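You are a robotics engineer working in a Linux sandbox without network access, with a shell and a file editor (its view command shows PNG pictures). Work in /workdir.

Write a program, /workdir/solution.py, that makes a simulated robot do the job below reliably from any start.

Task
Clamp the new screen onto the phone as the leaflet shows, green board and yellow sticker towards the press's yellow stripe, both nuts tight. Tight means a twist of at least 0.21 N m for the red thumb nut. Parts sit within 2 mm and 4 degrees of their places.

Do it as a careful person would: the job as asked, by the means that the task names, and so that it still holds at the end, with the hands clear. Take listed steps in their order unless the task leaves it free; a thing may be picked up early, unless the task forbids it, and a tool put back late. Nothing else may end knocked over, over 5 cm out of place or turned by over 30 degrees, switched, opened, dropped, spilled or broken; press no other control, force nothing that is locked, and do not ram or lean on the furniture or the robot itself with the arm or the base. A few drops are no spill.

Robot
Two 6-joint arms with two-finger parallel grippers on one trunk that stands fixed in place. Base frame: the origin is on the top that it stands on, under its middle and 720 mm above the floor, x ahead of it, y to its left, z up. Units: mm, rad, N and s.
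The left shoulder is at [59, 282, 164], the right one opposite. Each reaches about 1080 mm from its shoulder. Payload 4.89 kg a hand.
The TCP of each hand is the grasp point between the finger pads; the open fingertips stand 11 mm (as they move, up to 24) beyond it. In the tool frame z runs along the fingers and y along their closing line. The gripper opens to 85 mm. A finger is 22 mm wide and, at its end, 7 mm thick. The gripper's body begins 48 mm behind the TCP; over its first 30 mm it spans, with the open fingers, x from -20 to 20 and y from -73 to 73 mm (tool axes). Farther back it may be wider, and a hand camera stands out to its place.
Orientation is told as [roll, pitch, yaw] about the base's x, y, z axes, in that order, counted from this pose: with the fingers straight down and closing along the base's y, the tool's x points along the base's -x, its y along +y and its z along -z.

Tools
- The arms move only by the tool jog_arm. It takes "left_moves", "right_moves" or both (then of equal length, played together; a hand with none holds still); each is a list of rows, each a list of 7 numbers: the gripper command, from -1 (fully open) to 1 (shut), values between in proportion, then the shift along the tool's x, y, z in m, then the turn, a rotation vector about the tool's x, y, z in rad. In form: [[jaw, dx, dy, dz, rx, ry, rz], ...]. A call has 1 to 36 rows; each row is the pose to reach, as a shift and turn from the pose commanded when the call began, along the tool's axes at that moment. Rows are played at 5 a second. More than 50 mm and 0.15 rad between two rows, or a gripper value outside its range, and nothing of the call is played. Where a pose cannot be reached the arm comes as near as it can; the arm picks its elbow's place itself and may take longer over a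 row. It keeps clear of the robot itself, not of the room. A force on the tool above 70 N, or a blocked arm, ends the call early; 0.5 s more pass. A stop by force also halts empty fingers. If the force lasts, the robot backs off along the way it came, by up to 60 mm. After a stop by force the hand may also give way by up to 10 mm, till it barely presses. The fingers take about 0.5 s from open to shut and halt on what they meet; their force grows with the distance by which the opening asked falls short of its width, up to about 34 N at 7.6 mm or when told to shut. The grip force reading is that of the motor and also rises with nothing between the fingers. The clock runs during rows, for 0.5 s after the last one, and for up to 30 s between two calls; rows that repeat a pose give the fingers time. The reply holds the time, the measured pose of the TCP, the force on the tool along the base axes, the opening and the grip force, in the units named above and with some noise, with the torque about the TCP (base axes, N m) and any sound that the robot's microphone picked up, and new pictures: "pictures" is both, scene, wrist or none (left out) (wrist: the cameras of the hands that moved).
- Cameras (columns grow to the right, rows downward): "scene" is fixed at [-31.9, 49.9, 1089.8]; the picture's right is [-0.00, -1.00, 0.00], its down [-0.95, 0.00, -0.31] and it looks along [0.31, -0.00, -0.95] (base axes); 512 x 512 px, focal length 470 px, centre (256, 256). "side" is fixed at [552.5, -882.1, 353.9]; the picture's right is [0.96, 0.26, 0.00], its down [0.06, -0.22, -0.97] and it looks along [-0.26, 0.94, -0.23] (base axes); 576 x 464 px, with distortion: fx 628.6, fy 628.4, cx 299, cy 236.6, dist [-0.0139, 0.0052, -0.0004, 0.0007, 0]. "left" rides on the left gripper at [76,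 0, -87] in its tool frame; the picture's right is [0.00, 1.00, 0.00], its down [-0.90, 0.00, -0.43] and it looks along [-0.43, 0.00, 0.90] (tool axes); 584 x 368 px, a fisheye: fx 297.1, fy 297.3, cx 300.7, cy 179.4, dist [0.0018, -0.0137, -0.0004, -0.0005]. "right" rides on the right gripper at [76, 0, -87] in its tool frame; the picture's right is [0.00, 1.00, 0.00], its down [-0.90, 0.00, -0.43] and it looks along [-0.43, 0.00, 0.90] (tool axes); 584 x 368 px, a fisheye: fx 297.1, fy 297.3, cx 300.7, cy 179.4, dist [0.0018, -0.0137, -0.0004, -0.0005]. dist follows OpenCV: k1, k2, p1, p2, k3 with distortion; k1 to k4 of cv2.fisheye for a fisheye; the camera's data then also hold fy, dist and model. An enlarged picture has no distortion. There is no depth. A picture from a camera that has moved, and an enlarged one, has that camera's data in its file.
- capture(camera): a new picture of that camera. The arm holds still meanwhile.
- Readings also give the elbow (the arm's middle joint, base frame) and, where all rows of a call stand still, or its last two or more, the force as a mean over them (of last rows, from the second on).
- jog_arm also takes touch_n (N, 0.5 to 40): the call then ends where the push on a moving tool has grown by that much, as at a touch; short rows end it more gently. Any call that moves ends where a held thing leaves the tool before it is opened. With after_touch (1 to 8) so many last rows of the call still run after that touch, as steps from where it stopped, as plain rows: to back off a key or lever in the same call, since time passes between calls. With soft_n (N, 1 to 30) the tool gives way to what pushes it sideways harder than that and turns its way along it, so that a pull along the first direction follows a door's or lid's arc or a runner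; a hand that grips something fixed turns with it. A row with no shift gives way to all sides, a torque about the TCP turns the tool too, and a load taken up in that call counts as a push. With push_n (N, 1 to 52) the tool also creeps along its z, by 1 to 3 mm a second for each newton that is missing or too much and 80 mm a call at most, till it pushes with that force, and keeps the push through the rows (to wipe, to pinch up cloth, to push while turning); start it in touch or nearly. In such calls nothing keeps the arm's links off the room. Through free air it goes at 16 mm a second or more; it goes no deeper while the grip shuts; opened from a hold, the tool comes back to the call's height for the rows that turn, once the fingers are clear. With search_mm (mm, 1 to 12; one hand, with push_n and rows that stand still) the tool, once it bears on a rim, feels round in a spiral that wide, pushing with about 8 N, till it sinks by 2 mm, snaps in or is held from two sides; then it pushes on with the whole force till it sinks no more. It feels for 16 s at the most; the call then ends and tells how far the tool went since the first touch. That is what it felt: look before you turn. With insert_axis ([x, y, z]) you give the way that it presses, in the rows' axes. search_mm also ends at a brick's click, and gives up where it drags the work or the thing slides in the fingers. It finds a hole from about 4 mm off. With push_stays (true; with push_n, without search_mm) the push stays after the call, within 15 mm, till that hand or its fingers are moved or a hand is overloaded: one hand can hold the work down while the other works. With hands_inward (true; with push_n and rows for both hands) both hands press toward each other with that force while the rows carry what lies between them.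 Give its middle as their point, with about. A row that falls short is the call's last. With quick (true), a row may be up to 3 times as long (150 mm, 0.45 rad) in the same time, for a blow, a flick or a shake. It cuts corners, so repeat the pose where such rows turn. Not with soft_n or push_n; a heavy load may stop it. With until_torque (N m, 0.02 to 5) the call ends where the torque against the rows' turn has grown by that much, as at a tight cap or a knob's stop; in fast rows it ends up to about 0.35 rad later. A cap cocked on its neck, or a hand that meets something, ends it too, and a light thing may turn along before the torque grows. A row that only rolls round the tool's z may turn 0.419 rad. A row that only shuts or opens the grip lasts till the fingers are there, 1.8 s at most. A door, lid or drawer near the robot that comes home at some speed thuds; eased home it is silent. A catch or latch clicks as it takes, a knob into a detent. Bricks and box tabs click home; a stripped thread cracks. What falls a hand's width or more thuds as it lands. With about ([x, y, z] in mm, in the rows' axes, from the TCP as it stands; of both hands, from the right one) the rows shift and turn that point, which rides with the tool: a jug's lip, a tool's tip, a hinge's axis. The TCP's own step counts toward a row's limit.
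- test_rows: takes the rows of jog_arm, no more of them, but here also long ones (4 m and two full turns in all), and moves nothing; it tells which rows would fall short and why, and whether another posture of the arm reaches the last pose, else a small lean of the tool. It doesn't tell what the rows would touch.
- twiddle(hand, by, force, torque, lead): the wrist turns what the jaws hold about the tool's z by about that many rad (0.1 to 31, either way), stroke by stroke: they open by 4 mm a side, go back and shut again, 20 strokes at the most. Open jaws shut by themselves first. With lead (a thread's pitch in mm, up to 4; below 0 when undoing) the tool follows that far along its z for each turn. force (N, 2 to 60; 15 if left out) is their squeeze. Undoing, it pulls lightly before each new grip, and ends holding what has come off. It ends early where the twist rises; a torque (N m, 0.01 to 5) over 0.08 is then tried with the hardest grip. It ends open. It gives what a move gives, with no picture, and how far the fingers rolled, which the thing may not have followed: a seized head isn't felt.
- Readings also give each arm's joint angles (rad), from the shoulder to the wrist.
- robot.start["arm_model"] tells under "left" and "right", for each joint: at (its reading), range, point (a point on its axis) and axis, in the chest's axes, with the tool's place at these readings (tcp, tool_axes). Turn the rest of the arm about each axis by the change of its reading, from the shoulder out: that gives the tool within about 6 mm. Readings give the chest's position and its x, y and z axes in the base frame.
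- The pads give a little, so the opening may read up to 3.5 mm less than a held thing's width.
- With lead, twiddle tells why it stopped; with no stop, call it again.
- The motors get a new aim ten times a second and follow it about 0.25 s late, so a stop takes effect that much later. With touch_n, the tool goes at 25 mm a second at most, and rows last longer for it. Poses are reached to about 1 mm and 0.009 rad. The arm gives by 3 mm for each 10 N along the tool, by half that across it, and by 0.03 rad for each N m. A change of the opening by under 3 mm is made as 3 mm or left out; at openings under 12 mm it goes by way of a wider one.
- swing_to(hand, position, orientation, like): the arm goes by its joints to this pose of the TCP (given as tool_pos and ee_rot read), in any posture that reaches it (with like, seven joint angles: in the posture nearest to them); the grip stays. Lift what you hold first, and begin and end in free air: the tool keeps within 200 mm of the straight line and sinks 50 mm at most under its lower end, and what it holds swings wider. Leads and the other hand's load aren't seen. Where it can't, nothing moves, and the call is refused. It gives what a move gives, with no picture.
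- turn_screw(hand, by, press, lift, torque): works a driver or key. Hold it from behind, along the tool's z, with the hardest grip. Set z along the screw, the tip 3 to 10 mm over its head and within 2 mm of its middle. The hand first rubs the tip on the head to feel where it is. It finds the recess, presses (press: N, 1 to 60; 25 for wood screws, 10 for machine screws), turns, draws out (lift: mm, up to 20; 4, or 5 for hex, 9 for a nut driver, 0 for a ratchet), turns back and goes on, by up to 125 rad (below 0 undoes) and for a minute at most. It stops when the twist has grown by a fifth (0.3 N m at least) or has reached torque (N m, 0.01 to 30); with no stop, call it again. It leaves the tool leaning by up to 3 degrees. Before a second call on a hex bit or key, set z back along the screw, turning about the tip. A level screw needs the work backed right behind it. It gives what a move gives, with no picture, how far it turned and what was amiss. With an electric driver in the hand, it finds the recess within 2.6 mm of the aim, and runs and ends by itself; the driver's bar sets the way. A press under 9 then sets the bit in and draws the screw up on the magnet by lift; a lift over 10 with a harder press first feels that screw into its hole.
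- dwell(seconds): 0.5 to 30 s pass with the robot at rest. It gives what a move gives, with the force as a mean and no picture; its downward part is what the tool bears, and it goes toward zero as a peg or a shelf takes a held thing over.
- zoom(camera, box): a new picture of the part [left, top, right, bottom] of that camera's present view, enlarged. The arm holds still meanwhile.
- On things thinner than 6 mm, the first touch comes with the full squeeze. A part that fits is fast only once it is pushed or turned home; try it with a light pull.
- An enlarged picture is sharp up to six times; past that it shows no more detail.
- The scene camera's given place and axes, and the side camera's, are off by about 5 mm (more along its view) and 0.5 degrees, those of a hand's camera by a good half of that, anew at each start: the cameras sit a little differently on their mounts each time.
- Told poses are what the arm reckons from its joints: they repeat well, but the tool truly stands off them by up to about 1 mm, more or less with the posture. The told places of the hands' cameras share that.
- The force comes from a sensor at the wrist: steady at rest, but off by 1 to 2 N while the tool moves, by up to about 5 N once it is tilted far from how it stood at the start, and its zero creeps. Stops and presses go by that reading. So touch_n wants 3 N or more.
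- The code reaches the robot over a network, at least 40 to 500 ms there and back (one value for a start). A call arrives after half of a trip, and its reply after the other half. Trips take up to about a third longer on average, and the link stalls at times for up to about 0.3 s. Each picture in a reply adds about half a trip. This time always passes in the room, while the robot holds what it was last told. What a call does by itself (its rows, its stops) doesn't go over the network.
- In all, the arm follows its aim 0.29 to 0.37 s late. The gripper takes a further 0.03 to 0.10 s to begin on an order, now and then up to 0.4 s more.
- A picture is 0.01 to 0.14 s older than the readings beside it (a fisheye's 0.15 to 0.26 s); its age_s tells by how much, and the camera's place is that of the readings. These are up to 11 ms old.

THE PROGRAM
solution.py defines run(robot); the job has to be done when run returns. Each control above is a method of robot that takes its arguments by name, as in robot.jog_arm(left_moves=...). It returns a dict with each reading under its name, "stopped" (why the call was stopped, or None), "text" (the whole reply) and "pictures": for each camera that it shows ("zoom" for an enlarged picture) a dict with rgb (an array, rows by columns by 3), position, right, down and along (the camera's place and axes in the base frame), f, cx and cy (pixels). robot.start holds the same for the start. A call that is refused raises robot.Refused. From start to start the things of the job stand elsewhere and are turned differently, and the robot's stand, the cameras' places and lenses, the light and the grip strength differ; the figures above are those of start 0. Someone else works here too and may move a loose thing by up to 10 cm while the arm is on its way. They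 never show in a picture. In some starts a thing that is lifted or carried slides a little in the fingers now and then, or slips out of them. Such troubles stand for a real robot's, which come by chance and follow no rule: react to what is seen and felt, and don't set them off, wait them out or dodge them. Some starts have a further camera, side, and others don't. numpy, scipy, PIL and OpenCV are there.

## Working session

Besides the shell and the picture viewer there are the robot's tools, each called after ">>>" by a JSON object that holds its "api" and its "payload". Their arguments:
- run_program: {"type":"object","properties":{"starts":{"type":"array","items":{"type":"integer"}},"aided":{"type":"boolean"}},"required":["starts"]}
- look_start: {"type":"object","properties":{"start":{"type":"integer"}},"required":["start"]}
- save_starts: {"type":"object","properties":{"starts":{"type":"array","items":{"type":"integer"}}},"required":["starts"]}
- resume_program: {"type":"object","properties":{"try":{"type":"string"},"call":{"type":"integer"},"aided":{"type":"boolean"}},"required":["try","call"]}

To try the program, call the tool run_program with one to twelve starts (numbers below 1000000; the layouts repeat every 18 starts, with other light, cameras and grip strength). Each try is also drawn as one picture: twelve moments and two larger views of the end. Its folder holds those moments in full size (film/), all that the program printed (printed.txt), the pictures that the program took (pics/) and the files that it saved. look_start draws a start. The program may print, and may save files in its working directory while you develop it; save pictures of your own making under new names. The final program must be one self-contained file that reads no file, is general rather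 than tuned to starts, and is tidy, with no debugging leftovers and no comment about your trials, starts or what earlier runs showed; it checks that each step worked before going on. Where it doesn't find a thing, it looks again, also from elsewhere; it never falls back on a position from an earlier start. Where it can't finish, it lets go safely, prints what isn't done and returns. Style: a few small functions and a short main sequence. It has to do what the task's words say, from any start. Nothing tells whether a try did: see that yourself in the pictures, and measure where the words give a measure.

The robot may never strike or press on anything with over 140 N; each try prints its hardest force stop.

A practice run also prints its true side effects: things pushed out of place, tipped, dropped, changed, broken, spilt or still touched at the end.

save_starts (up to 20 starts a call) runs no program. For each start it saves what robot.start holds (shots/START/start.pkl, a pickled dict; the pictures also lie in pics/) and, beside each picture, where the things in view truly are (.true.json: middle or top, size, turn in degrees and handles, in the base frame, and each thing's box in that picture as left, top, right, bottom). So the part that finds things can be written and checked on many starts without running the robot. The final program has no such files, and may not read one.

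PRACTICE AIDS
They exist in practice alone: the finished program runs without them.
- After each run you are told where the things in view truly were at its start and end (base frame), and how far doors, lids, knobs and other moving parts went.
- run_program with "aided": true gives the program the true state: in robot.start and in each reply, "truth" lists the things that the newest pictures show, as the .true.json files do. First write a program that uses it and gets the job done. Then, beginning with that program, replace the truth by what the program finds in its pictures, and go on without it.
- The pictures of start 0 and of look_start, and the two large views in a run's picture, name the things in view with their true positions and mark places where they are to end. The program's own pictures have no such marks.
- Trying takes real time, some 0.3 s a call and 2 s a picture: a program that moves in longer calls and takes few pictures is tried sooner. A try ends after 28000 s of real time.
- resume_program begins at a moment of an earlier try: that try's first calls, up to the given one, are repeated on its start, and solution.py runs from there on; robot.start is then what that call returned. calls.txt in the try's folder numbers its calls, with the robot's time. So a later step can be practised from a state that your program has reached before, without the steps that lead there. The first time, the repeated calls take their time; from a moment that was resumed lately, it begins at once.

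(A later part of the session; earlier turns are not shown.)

>>> {"api": "resume_program", "payload": {"try": "028_start3", "call": 394, "aided": true}}

```text
start 3: the program ran to its end; ended at 917 s after 114 calls; force stops 0; side effects: none; picture: runs/030_start3/film.png
truly, at the start (base frame, mm): red press pad middle [274.0, 212.0, 3.0], turned 95.0 degrees; white phone body middle [435.0, 291.0, 4.0], turned 143.0 degrees; new phone screen middle [466.0, -11.0, 10.0], turned -93.0 degrees; blue press pad middle [283.0, -194.0, 3.0], turned -83.0 degrees; gold pressure bar middle [368.0, -21.0, 5.0], turned -93.0 degrees; white collar middle [492.0, -148.0, 5.0], turned -131.0 degrees; white collar middle [410.0, -265.0, 5.0], turned 163.0 degrees; red thumb nut middle [412.0, -194.0, 8.0], turned -14.0 degrees; red thumb nut middle [35.0, -89.0, 8.0], turned 58.0 degrees; screen press leaflet middle [623.0, 48.0, 133.0], turned -89.0 degrees; small white monitor middle [505.0, -435.0, 43.0], turned -90.0 degrees; monitor rest middle [505.0, -435.0, 9.0], turned -90.0 degrees; screen rest middle [466.0, -11.0, 4.0], turned -93.0 degrees; black thumb nut middle [423.0, -330.0, 8.0], turned -90.0 degrees; short orange spacer middle [430.0, -407.0, 10.0], turned -90.0 degrees; long black spacer middle [430.0, -475.0, 28.0], turned -90.0 degrees
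truly, at the end (base frame, mm): red press pad middle [272.0, 9.0, 19.0], turned 90.0 degrees; blue press pad middle [272.0, 10.0, 35.0], turned -90.0 degrees; gold pressure bar middle [272.0, 9.0, 43.0], turned -90.0 degrees; white collar middle [271.0, 95.0, 52.0], turned -69.0 degrees; white collar middle [272.0, -76.0, 52.0], turned 42.0 degrees; red thumb nut middle [272.0, -77.0, 64.0], turned 59.0 degrees; red thumb nut middle [271.0, 95.0, 64.0], turned -18.0 degrees; screen press middle [271.0, 9.0, 37.0], turned -90.0 degrees; screen rest middle [466.0, -11.0, 4.0], turned -93.0 degrees; screen press leaflet middle [623.0, 48.0, 133.0], turned -89.0 degrees; gold board clamp middle [250.0, -330.0, 4.0], turned -90.0 degrees; gold board clamp middle [305.0, -330.0, 4.0], turned -90.0 degrees; black thumb nut middle [365.0, -330.0, 8.0], turned -90.0 degrees
state /workdir/runs/028_start3/state_9.pkl 394
V 86.0 [163, 161] -> [163, 75] 1.49 64.25 64.25 52.25 52.25 43.00 P[271.0, 9.0] -90.0 2/5~ 2/5~ 2/5~ 3/5~ 3/5~ 4/3 4/3 3/3 4/3 5/3 5/4 6/3 6/4 5/3 6/4 9/3 13/4 12/3 16/4 14/4 16/4 15/4 16/4 17/4 21/2
V -86.0 [163, 75] -> [153, 75] 0.47 64.25 64.25 52.25 52.25 43.00 P[271.0, 9.0] -90.0 8/3 3/4 -4/3~ -4/3 15/4 19/3 15/4~ 31/3
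V 86.0 [153, 75] -> [153, 72] 0.59 64.25 64.25 52.25 52.25 43.00 P[271.0, 9.0] -90.0 27/3 23/3 17/5 16/3 11/3 6/3 2/0 -3/0 22/0 34/0
V -86.0 [153, 72] -> [149, 72] 0.53 64.25 64.25 52.25 52.25 43.00 P[271.0, 9.0] -90.0 23/4 16/3 15/3 8/4 4/3 1/0 -2/1 28/0 43/0
[149, 72] 64.25 64.25 52.25 52.25 43.00 P[271.0, 9.0] -90.0
```

```bash
cd /workdir; awk '/===== blue/{f=1} f' runs/028_start2/printed.txt | cut -c1-200 | head -60
```

```text
===== blue pad 299.1
saved 3 at call 120
  sighting [98.00 -158.00 0.00 | 0.00 0.00 70.00] 0.93
  plan left 3 0
  hover left [('[96.75 -157.85 0.30 | -0.00 0.23 72.70]', 1.0), ('[96.75 -157.85 0.31 | -0.01 0.24 72.70]', 1.0)]
  low [96.65 -157.59 0.11 | -0.06 0.30 72.66] 1.0
  grip [-0.06 0.17 -21.29 | 0.34 0.18 0.06] 55.5 39.6 [-0.1  0.2  0.3]
  in hand [0.16 0.02 -21.37 | 0.31 -0.07 0.08] 0.9 55.5 
  STOP 132 jog_arm stopped in row 8 (left hand): the held thing left the tool; the commanded pose is now the measured one
  KEY 132 jog_arm stopped in row 8 (left hand) the held thing left the tool; the commanded pose is now the measured one
  TROUBLE the left arm could not get through stopped in row 8 (left hand): the held thing left the tool; the commanded pose is now the measured one
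  sighting [164.00 14.00 0.00 | 0.00 0.00 80.00] 0.45
  plan left 34 0
  hover left [('[168.64 18.38 -35.52 | -0.05 -0.00 90.09]', 0.74), ('[168.95 -79.30 -35.49 | 0.01 0.06 90.24]', 0.3)]
  plan left 31 0
  hover left [('[170.59 17.36 -27.40 | -0.08 0.03 90.09]', 0.69), ('[170.59 17.30 -27.40 | -0.08 0.02 90.09]', 0.69), ('[170.77 -59.53 -27.84 | -0.07 -0.63 90.17]', 0.4), ('[170.75 -57.61 -27.79 | -0.
  low [168.21 16.92 -27.33 | -0.04 0.30 90.18] 0.37
  plan left 31 0
  hover left [('[171.02 17.19 -30.01 | 0.09 0.10 90.04]', 0.69), ('[171.02 17.15 -30.02 | 0.09 0.09 90.04]', 0.69), ('[171.12 -63.96 -29.61 | 0.11 0.55 90.07]', 0.36), ('[171.11 -61.26 -29.64 | 0.09 0
  low [168.00 16.48 -29.92 | 0.14 0.39 90.06] 0.36
  plan left 31 0
  hover left [('[171.08 17.43 -29.97 | -0.03 0.15 90.14]', 0.7), ('[171.08 17.41 -29.98 | -0.03 0.15 90.14]', 0.69), ('[171.35 -63.20 -30.04 | -0.04 -0.06 90.21]', 0.38), ('[171.34 -60.44 -30.06 | -0.
  low [165.63 16.95 -29.88 | -17.53 -6.30 88.78] 0.48
  plan left 31 0
  hover left [('[171.90 16.85 -30.79 | 0.09 0.01 90.14]', 0.67), ('[171.90 16.81 -30.79 | 0.08 0.04 90.15]', 0.67), ('[172.10 -63.74 -30.71 | 0.02 0.40 90.13]', 0.37), ('[172.09 -60.03 -30.74 | 0.06 0
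  low [169.50 16.56 -30.76 | 0.13 0.33 90.27] 0.37
  sighting [162.00 26.00 0.00 | 0.00 0.00 95.00] 0.39
  plan right 34 0
  hover right [('[172.74 19.59 -7.79 | 29.42 -0.22 89.91]', 0.75), ('[173.42 117.17 -33.89 | -0.05 0.11 89.96]', 0.3)]
  plan right 31 0
  hover right [('[154.87 21.30 -7.67 | -0.10 0.03 89.98]', 0.35), ('[172.59 19.68 19.99 | -43.50 0.09 89.90]', 0.97)]
  plan left 65 48
  hover left [('[170.86 23.43 22.03 | -1.37 0.32 90.04]', 0.5), ('[170.85 23.44 22.05 | -1.35 0.32 90.05]', 0.5)]
  low [168.86 23.40 22.05 | -1.73 0.42 87.32] 0.03
  plan left 1 0
  hover left [('[171.46 20.01 20.58 | -43.60 -0.51 90.17]', 1.0)]
  KEY 215 jog_arm left hand out of reach, approached as far as the arm can row 6 (row 6: the arm would meet the robot's body; short by 6.0 mm and 0.052 rad)
  low [171.38 19.96 20.40 | -43.82 -0.12 90.17] 0.89
  KEY 217 jog_arm left hand out of reach, approached as far as the arm can row 1 (row 1: the arm would meet the robot's body; short by 14.0 mm and 0.087 rad)
  TROUBLE the fingers met something beside the blue pad None
  sighting [166.00 14.00 0.00 | 0.00 0.00 80.00] 0.44
  plan left 34 0
  hover left [('[170.16 18.35 -41.64 | -0.04 0.11 90.10]', 0.72), ('[170.38 -80.35 -41.71 | -0.04 -0.06 90.13]', 0.33)]
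  plan left 31 0
  hover left [('[172.71 16.91 -31.74 | -0.07 -0.02 90.11]', 0.68), ('[172.71 17.64 -31.71 | -0.03 -0.03 90.11]', 0.7), ('[172.90 -60.79 -31.98 | -0.02 -0.20 90.16]', 0.41), ('[172.89 -58.24 -31.97 | -
  low [167.90 18.49 -31.34 | 0.12 -4.57 89.15] 0.34
  plan left 31 0
  hover left [('[173.11 17.81 -35.41 | 0.08 0.09 90.11]', 0.69), ('[173.11 17.80 -35.44 | 0.08 0.11 90.11]', 0.69), ('[173.30 -64.11 -35.31 | 0.05 0.36 90.12]', 0.38), ('[173.29 -61.70 -35.37 | 0.05 0
  low [167.38 15.87 -35.31 | -18.48 -8.21 88.42] 0.48
  plan left 31 0
  hover left [('[173.81 16.27 -37.51 | 0.07 -0.07 90.16]', 0.67), ('[173.82 16.17 -37.51 | 0.07 -0.06 90.16]', 0.67), ('[174.07 -63.88 -37.57 | 0.11 0.30 90.20]', 0.41), ('[174.06 -61.88 -37.59 | 0.13
  low [169.07 22.73 -37.37 | -0.90 -24.50 84.42] 0.46
  plan left 31 0
  hover left [('[174.09 17.97 -38.96 | 0.08 -0.02 90.12]', 0.72), ('[174.09 17.95 -38.98 | 0.07 -0.02 90.12]', 0.72), ('[174.26 -64.04 -39.07 | 0.03 0.33 90.13]', 0.4), ('[174.25 -60.38 -39.06 | 0.09 
  low [169.89 15.82 -38.88 | 0.12 0.26 90.21] 0.36
  sighting [168.00 28.00 0.00 | 0.00 0.00 100.00] 0.36
  plan right 34 0
  hover right [('[167.87 20.15 0.09 | -0.10 0.01 89.88]', 0.46), ('[174.58 19.91 21.41 | -46.01 0.06 89.91]', 0.97)]
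  plan left 38 48
  hover left [('[172.91 57.09 22.76 | -2.46 0.11 90.06]', 0.41), ('[172.93 44.99 22.70 | -2.62 0.30 89.84]', 0.44)]
```

```bash
cd /workdir; awk '/===== collar/{f=1} f' runs/028_start16/printed.txt | cut -c1-220 | head -50
```

```text
===== collar 603.6
saved 5 at call 241
  sighting [346.00 -98.00 0.00 | 0.00 0.00 0.00] 0.94
  plan right 0 0
  hover right [('[346.89 -98.23 0.07 | -0.08 0.38 1.44]', 0.56), ('[390.00 -69.84 0.61 | -0.20 0.08 0.13]', 0.56), ('[430.99 -46.09 -87.96 | -18.68 21.25 0.85]', 0.46)]
  low [346.77 -98.61 0.17 | -0.17 0.49 -0.75] 0.96
  grip [0.07 0.01 -26.43 | 0.38 -0.12 -29.91] 21.2 45.0 [ 1.1  1.  -0.1]
  in hand [-0.11 -0.22 -26.12 | 0.26 1.64 0.01] 0.63 21.2 multi
  press [-0.30 0.30 0.10 | -0.00 0.01 0.28] 0.96
  in hand [0.24 -0.18 -26.21 | 0.24 -0.48 -0.00] 0.76 21.2 
  in hand [0.35 -0.17 -26.32 | 0.22 -0.82 -0.00] 0.71 21.2 
  in hand [0.07 -0.22 -22.99 | 0.25 -28.72 -0.12] 0.74 21.2 multi
  down True [-0.12 0.02 3.31 | 0.12 -27.91 -0.09] [1.1 1.3 2.5] [-0.22  0.14  0.03]
  in hand [0.05 -0.27 -23.71 | 0.25 -27.05 -0.11] 0.72 21.2 
  TROUBLE the collar needs a better grip None
  laid [230.10 280.00 26.50 | 0.00 -0.11 90.18] [-0.4  0.5  4.3]
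  KEY 278 jog_arm right hand out of reach, approached as far as the arm can row 3 (row 3: the arm would meet the other arm; short by 31.0 mm and 0.0 rad)
  TROUBLE the right arm could not get through None
  KEY 280 jog_arm right hand out of reach, approached as far as the arm can row 1 (row 1: the arm would meet the other arm; short by 30.0 mm and 0.0 rad)
  TROUBLE the right arm could not get through None
  KEY 282 jog_arm right hand out of reach, approached as far as the arm can row 1 (row 1: the arm would meet the other arm; short by 30.0 mm and 0.0 rad)
  TROUBLE the right arm could not get through None
  KEY 284 jog_arm right hand out of reach, approached as far as the arm can row 1 (row 1: the arm would meet the other arm; short by 30.0 mm and 0.0 rad)
  TROUBLE the right arm could not get through None
  KEY 286 jog_arm right hand out of reach, approached as far as the arm can row 1 (row 1: the arm would meet the other arm; short by 30.0 mm and 0.0 rad)
  TROUBLE the right arm could not get through None
Stopped: the right arm could not get through. Not done: fit the collar, fit the collar, fit the thumb nut, fit the thumb nut, tighten the nuts.
  KEY 288 jog_arm right hand out of reach, approached as far as the arm can row 1 (row 1: the arm would meet the other arm; short by 30.0 mm and 0.0 rad)
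```

```bash
cd /workdir; grep -l "left the tool" runs/*/printed.txt; for f in runs/*/printed.txt; do n=$(grep -c "=====" $f); [ $n -gt 2 ] && echo "$f steps $n trouble $(grep -c TROUBLE $f) replans $(grep -c 'plan ' $f)"; done; sed -n 118,134p runs/028_start2/calls.txt
```

```text
runs/015_start17/printed.txt
runs/028_start2/printed.txt
runs/009_start17/printed.txt steps 9 trouble 0 replans 0
runs/013_start17/printed.txt steps 8 trouble 0 replans 0
runs/015_start0/printed.txt steps 9 trouble 0 replans 0
runs/015_start17/printed.txt steps 3 trouble 6 replans 0
runs/015_start6/printed.txt steps 3 trouble 7 replans 0
runs/023_start0/printed.txt steps 9 trouble 0 replans 0
runs/023_start13/printed.txt steps 9 trouble 3 replans 0
runs/023_start17/printed.txt steps 9 trouble 0 replans 0
runs/023_start6/printed.txt steps 3 trouble 7 replans 0
runs/028_start11/printed.txt steps 9 trouble 0 replans 11
runs/028_start16/printed.txt steps 6 trouble 7 replans 7
runs/028_start2/printed.txt steps 4 trouble 6 replans 36
runs/028_start3/printed.txt steps 9 trouble 0 replans 9
runs/028_start6/printed.txt steps 9 trouble 1 replans 12
runs/028_start8/printed.txt steps 9 trouble 0 replans 11
118 299.1 s jog_arm
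119 299.2 s zoom
120 299.5 s zoom
121 303.9 s test_rows
122 306.8 s jog_arm
123 306.9 s capture
124 309.6 s jog_arm
125 309.8 s zoom
126 311.0 s jog_arm
127 313.1 s jog_arm
128 314.5 s jog_arm
129 314.7 s zoom
130 316.1 s jog_arm
131 317.8 s jog_arm
132 319.7 s jog_arm
133 321.2 s jog_arm
134 322.2 s jog_arm
```

View /workdir/runs/028_start2/film.png

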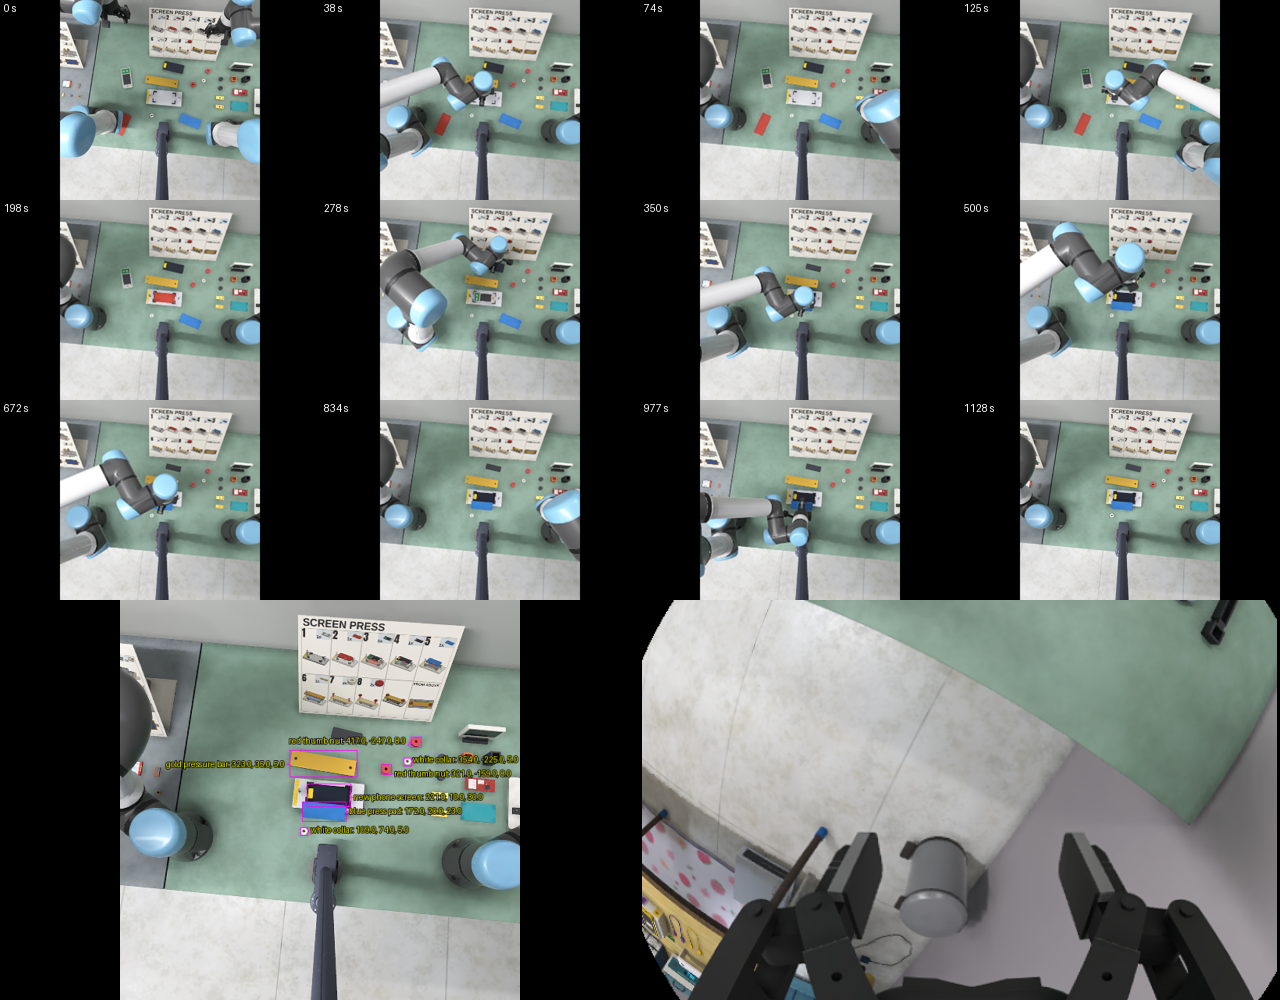

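```bash
cd /workdir; grep -B7 -A6 "left the tool" runs/015_start17/printed.txt | cut -c1-170 | head -40; echo; grep -B6 -A3 TROUBLE runs/023_start13/printed.txt | cut -c1-150; echo; grep -B6 -A3 TROUBLE runs/028_start6/printed.txt | cut -c1-150
```

```text
===== screen 271.2
saved 2 at call 96
  sighting [458.00 84.00 0.00 | 0.00 0.00 90.00] 0.88
  hover left [('[453.82 81.38 7.15 | -0.05 -0.50 91.40]', 0.95), ('[453.82 81.38 7.16 | -0.07 -0.50 91.40]', 0.95)]
  low [453.53 81.71 7.93 | -0.10 -0.16 91.40] 0.82
  grip [1.34 1.38 -26.96 | 0.42 -0.39 -0.11] 0.0 11.5 [ 0.2  0.3 13.8]
  TROUBLE the screen is not in the fingers None
  STOP 105 jog_arm stopped in row 3 (left hand): the held thing left the tool; the commanded pose is now the measured one
  sighting [430.00 -430.00 0.00 | 0.00 0.00 90.00] 0.22
  hover right []
  sighting [476.00 84.00 0.00 | 0.00 0.00 85.00] 0.76
  hover right [('[476.59 80.27 6.68 | 17.91 -1.05 91.51]', 0.78), ('[473.17 79.33 15.89 | 0.10 3.52 90.77]', 0.5)]
  low [476.29 80.09 8.25 | 17.56 0.25 91.91] 0.67
  TROUBLE the fingers met something beside the screen stopped in row 4 (right hand): the force on the tool changed by as much as was asked; the commanded pose now lies on
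--
  sighting [474.00 84.00 0.00 | 0.00 0.00 85.00] 0.77
  hover right [('[476.51 80.34 6.66 | 17.73 -1.08 91.48]', 0.78), ('[472.76 79.44 16.22 | -0.25 3.13 90.85]', 0.56)]
  low [476.31 80.12 8.52 | 17.53 0.22 91.91] 0.69
  TROUBLE the fingers met something beside the screen stopped in row 6 (right hand): the force on the tool changed by as much as was asked; the commanded pose now lies on
  sighting [474.00 82.00 0.00 | 0.00 0.00 85.00] 0.77
  hover right [('[476.49 80.26 6.59 | 17.72 -1.00 91.52]', 0.76), ('[472.60 79.22 16.34 | -0.19 2.78 90.89]', 0.55)]
  low [476.40 80.38 8.24 | 17.53 0.07 91.88] 0.67
  STOP 191 jog_arm stopped in row 3 (right hand): the held thing left the tool; the commanded pose is now the measured one
  grip [-0.09 0.91 -25.25 | 0.40 0.17 -0.07] 0.0 11.0 [-0.1  0.7  1.8]
  TROUBLE the screen is not in the fingers stopped in row 3 (right hand): the held thing left the tool; the commanded pose is now the measured one
Not done: the screen is not in the fingers
  STOP 192 jog_arm stopped in row 3 (right hand): the held thing left the tool; the commanded pose is now the measured one

  hover right [('[152.95 288.04 0.22 | -0.00 -0.05 42.26]', 1.0), ('[152.93 288.03 0.19 | -0.01 -0.08 42.26]', 1.0)]
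  low [152.64 287.88 0.40 | -0.07 -0.10 42.38] 1.0
  grip [-48.62 -0.01 -21.01 | 0.04 -0.21 -179.94] 55.5 37.5 [ 0.2 -0.7  2.6]
  in hand [-48.73 -0.12 -21.55 | 0.03 -0.25 179.73] 0.87 55.5 
  press [-0.61 0.29 -0.21 | -0.00 0.02 0.08] 0.77
  in hand [-48.44 -0.11 -21.90 | -0.01 -0.26 179.75] 0.85 55.5 
  TROUBLE the red pad needs a better grip None
  laid [170.30 188.60 21.70 | 0.00 -0.11 90.13] [ 0.  -2.   8.2]
  sighting [172.00 138.00 0.00 | 0.00 0.00 90.00] 0.86
  hover left [('[169.99 139.94 -0.13 | 0.12 -0.12 89.97]', 1.0), ('[169.99 139.94 -0.13 | 0.13 -0.12 89.97]', 1.0)]
--
  hover left [('[330.58 276.37 -0.02 | -0.03 -0.03 -22.58]', 0.98), ('[330.58 276.37 -0.03 | -0.03 -0.03 -22.58]', 0.98)]
  low [330.76 276.58 -0.03 | 0.00 -0.07 -22.52] 1.0
  grip [-47.95 0.04 -21.73 | 0.00 0.04 -0.00] 57.9 37.5 [ 0.7  0.  -0.8]
  in hand [-48.18 -0.06 -21.61 | -0.01 0.03 0.01] 0.98 57.9 
  press [-0.09 0.22 0.20 | -0.06 -0.01 0.05] 0.82
  in hand [-48.17 -0.06 -21.64 | -0.03 0.02 0.00] 0.87 57.9 
  TROUBLE the phone body needs a better grip None
  KEY 156 jog_arm stopped in row 24 (left hand) the force on the tool changed by as much as was asked; the commanded pose now lies on the row's line, 
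  laid [170.20 -68.60 21.90 | 0.00 0.11 -89.90] [1.1 0.1 0. ]
  sighting [170.00 -18.00 0.00 | 0.00 0.00 -90.00] 0.59
--
===== collar 653.6
saved 6 at call 308
  sighting [542.00 -182.00 0.00 | 0.00 0.00 0.00] 0.67
  hover right [('[543.71 -180.82 -0.16 | -0.20 0.01 2.71]', 0.64), ('[543.68 -180.82 -0.29 | -0.15 0.07 -2.56]', 0.65)]
  low [543.67 -181.30 -0.09 | -0.19 0.12 -1.95] 1.0
  KEY 315 jog_arm stopped in row 7 (right hand) the force on the tool changed by as much as was asked; the commanded pose now lies on the row's line, 
  TROUBLE the fingers met something beside the collar stopped in row 7 (right hand): the force on the tool changed by as much as was asked; the comman
  sighting [542.00 -180.00 0.00 | 0.00 0.00 0.00] 0.8
  hover right [('[543.72 -180.77 -0.21 | -0.16 0.08 -2.59]', 0.73), ('[543.64 -180.73 -0.03 | -0.03 0.14 39.97]', 0.76)]
  low [543.65 -180.98 0.01 | -0.20 0.04 -1.83] 0.95

  hover right [('[174.74 304.59 0.36 | -0.16 0.02 120.06]', 1.0), ('[174.74 304.59 0.36 | -0.16 0.02 120.06]', 1.0)]
  low [174.30 304.52 0.18 | -0.20 0.09 120.03] 1.0
  grip [0.17 0.30 -21.62 | -0.09 0.09 0.06] 55.9 28.3 [ 0.  -0.5  3.1]
  in hand [0.18 0.39 -21.21 | -0.09 -0.04 0.04] 0.92 55.9 
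  press [-0.12 -0.03 0.39 | -0.04 0.03 -0.13] 0.89
  in hand [-1.87 0.19 -22.75 | -2.15 24.57 -0.36] 0.72 55.9 multi
  TROUBLE the red pad needs a better grip None
  laid [330.90 62.40 21.20 | 0.17 -0.52 90.18] [ 0.2 -2.6 10.1]
  sighting [330.00 62.00 0.00 | 0.00 0.00 90.00] 0.9
  plan right 4 0
```

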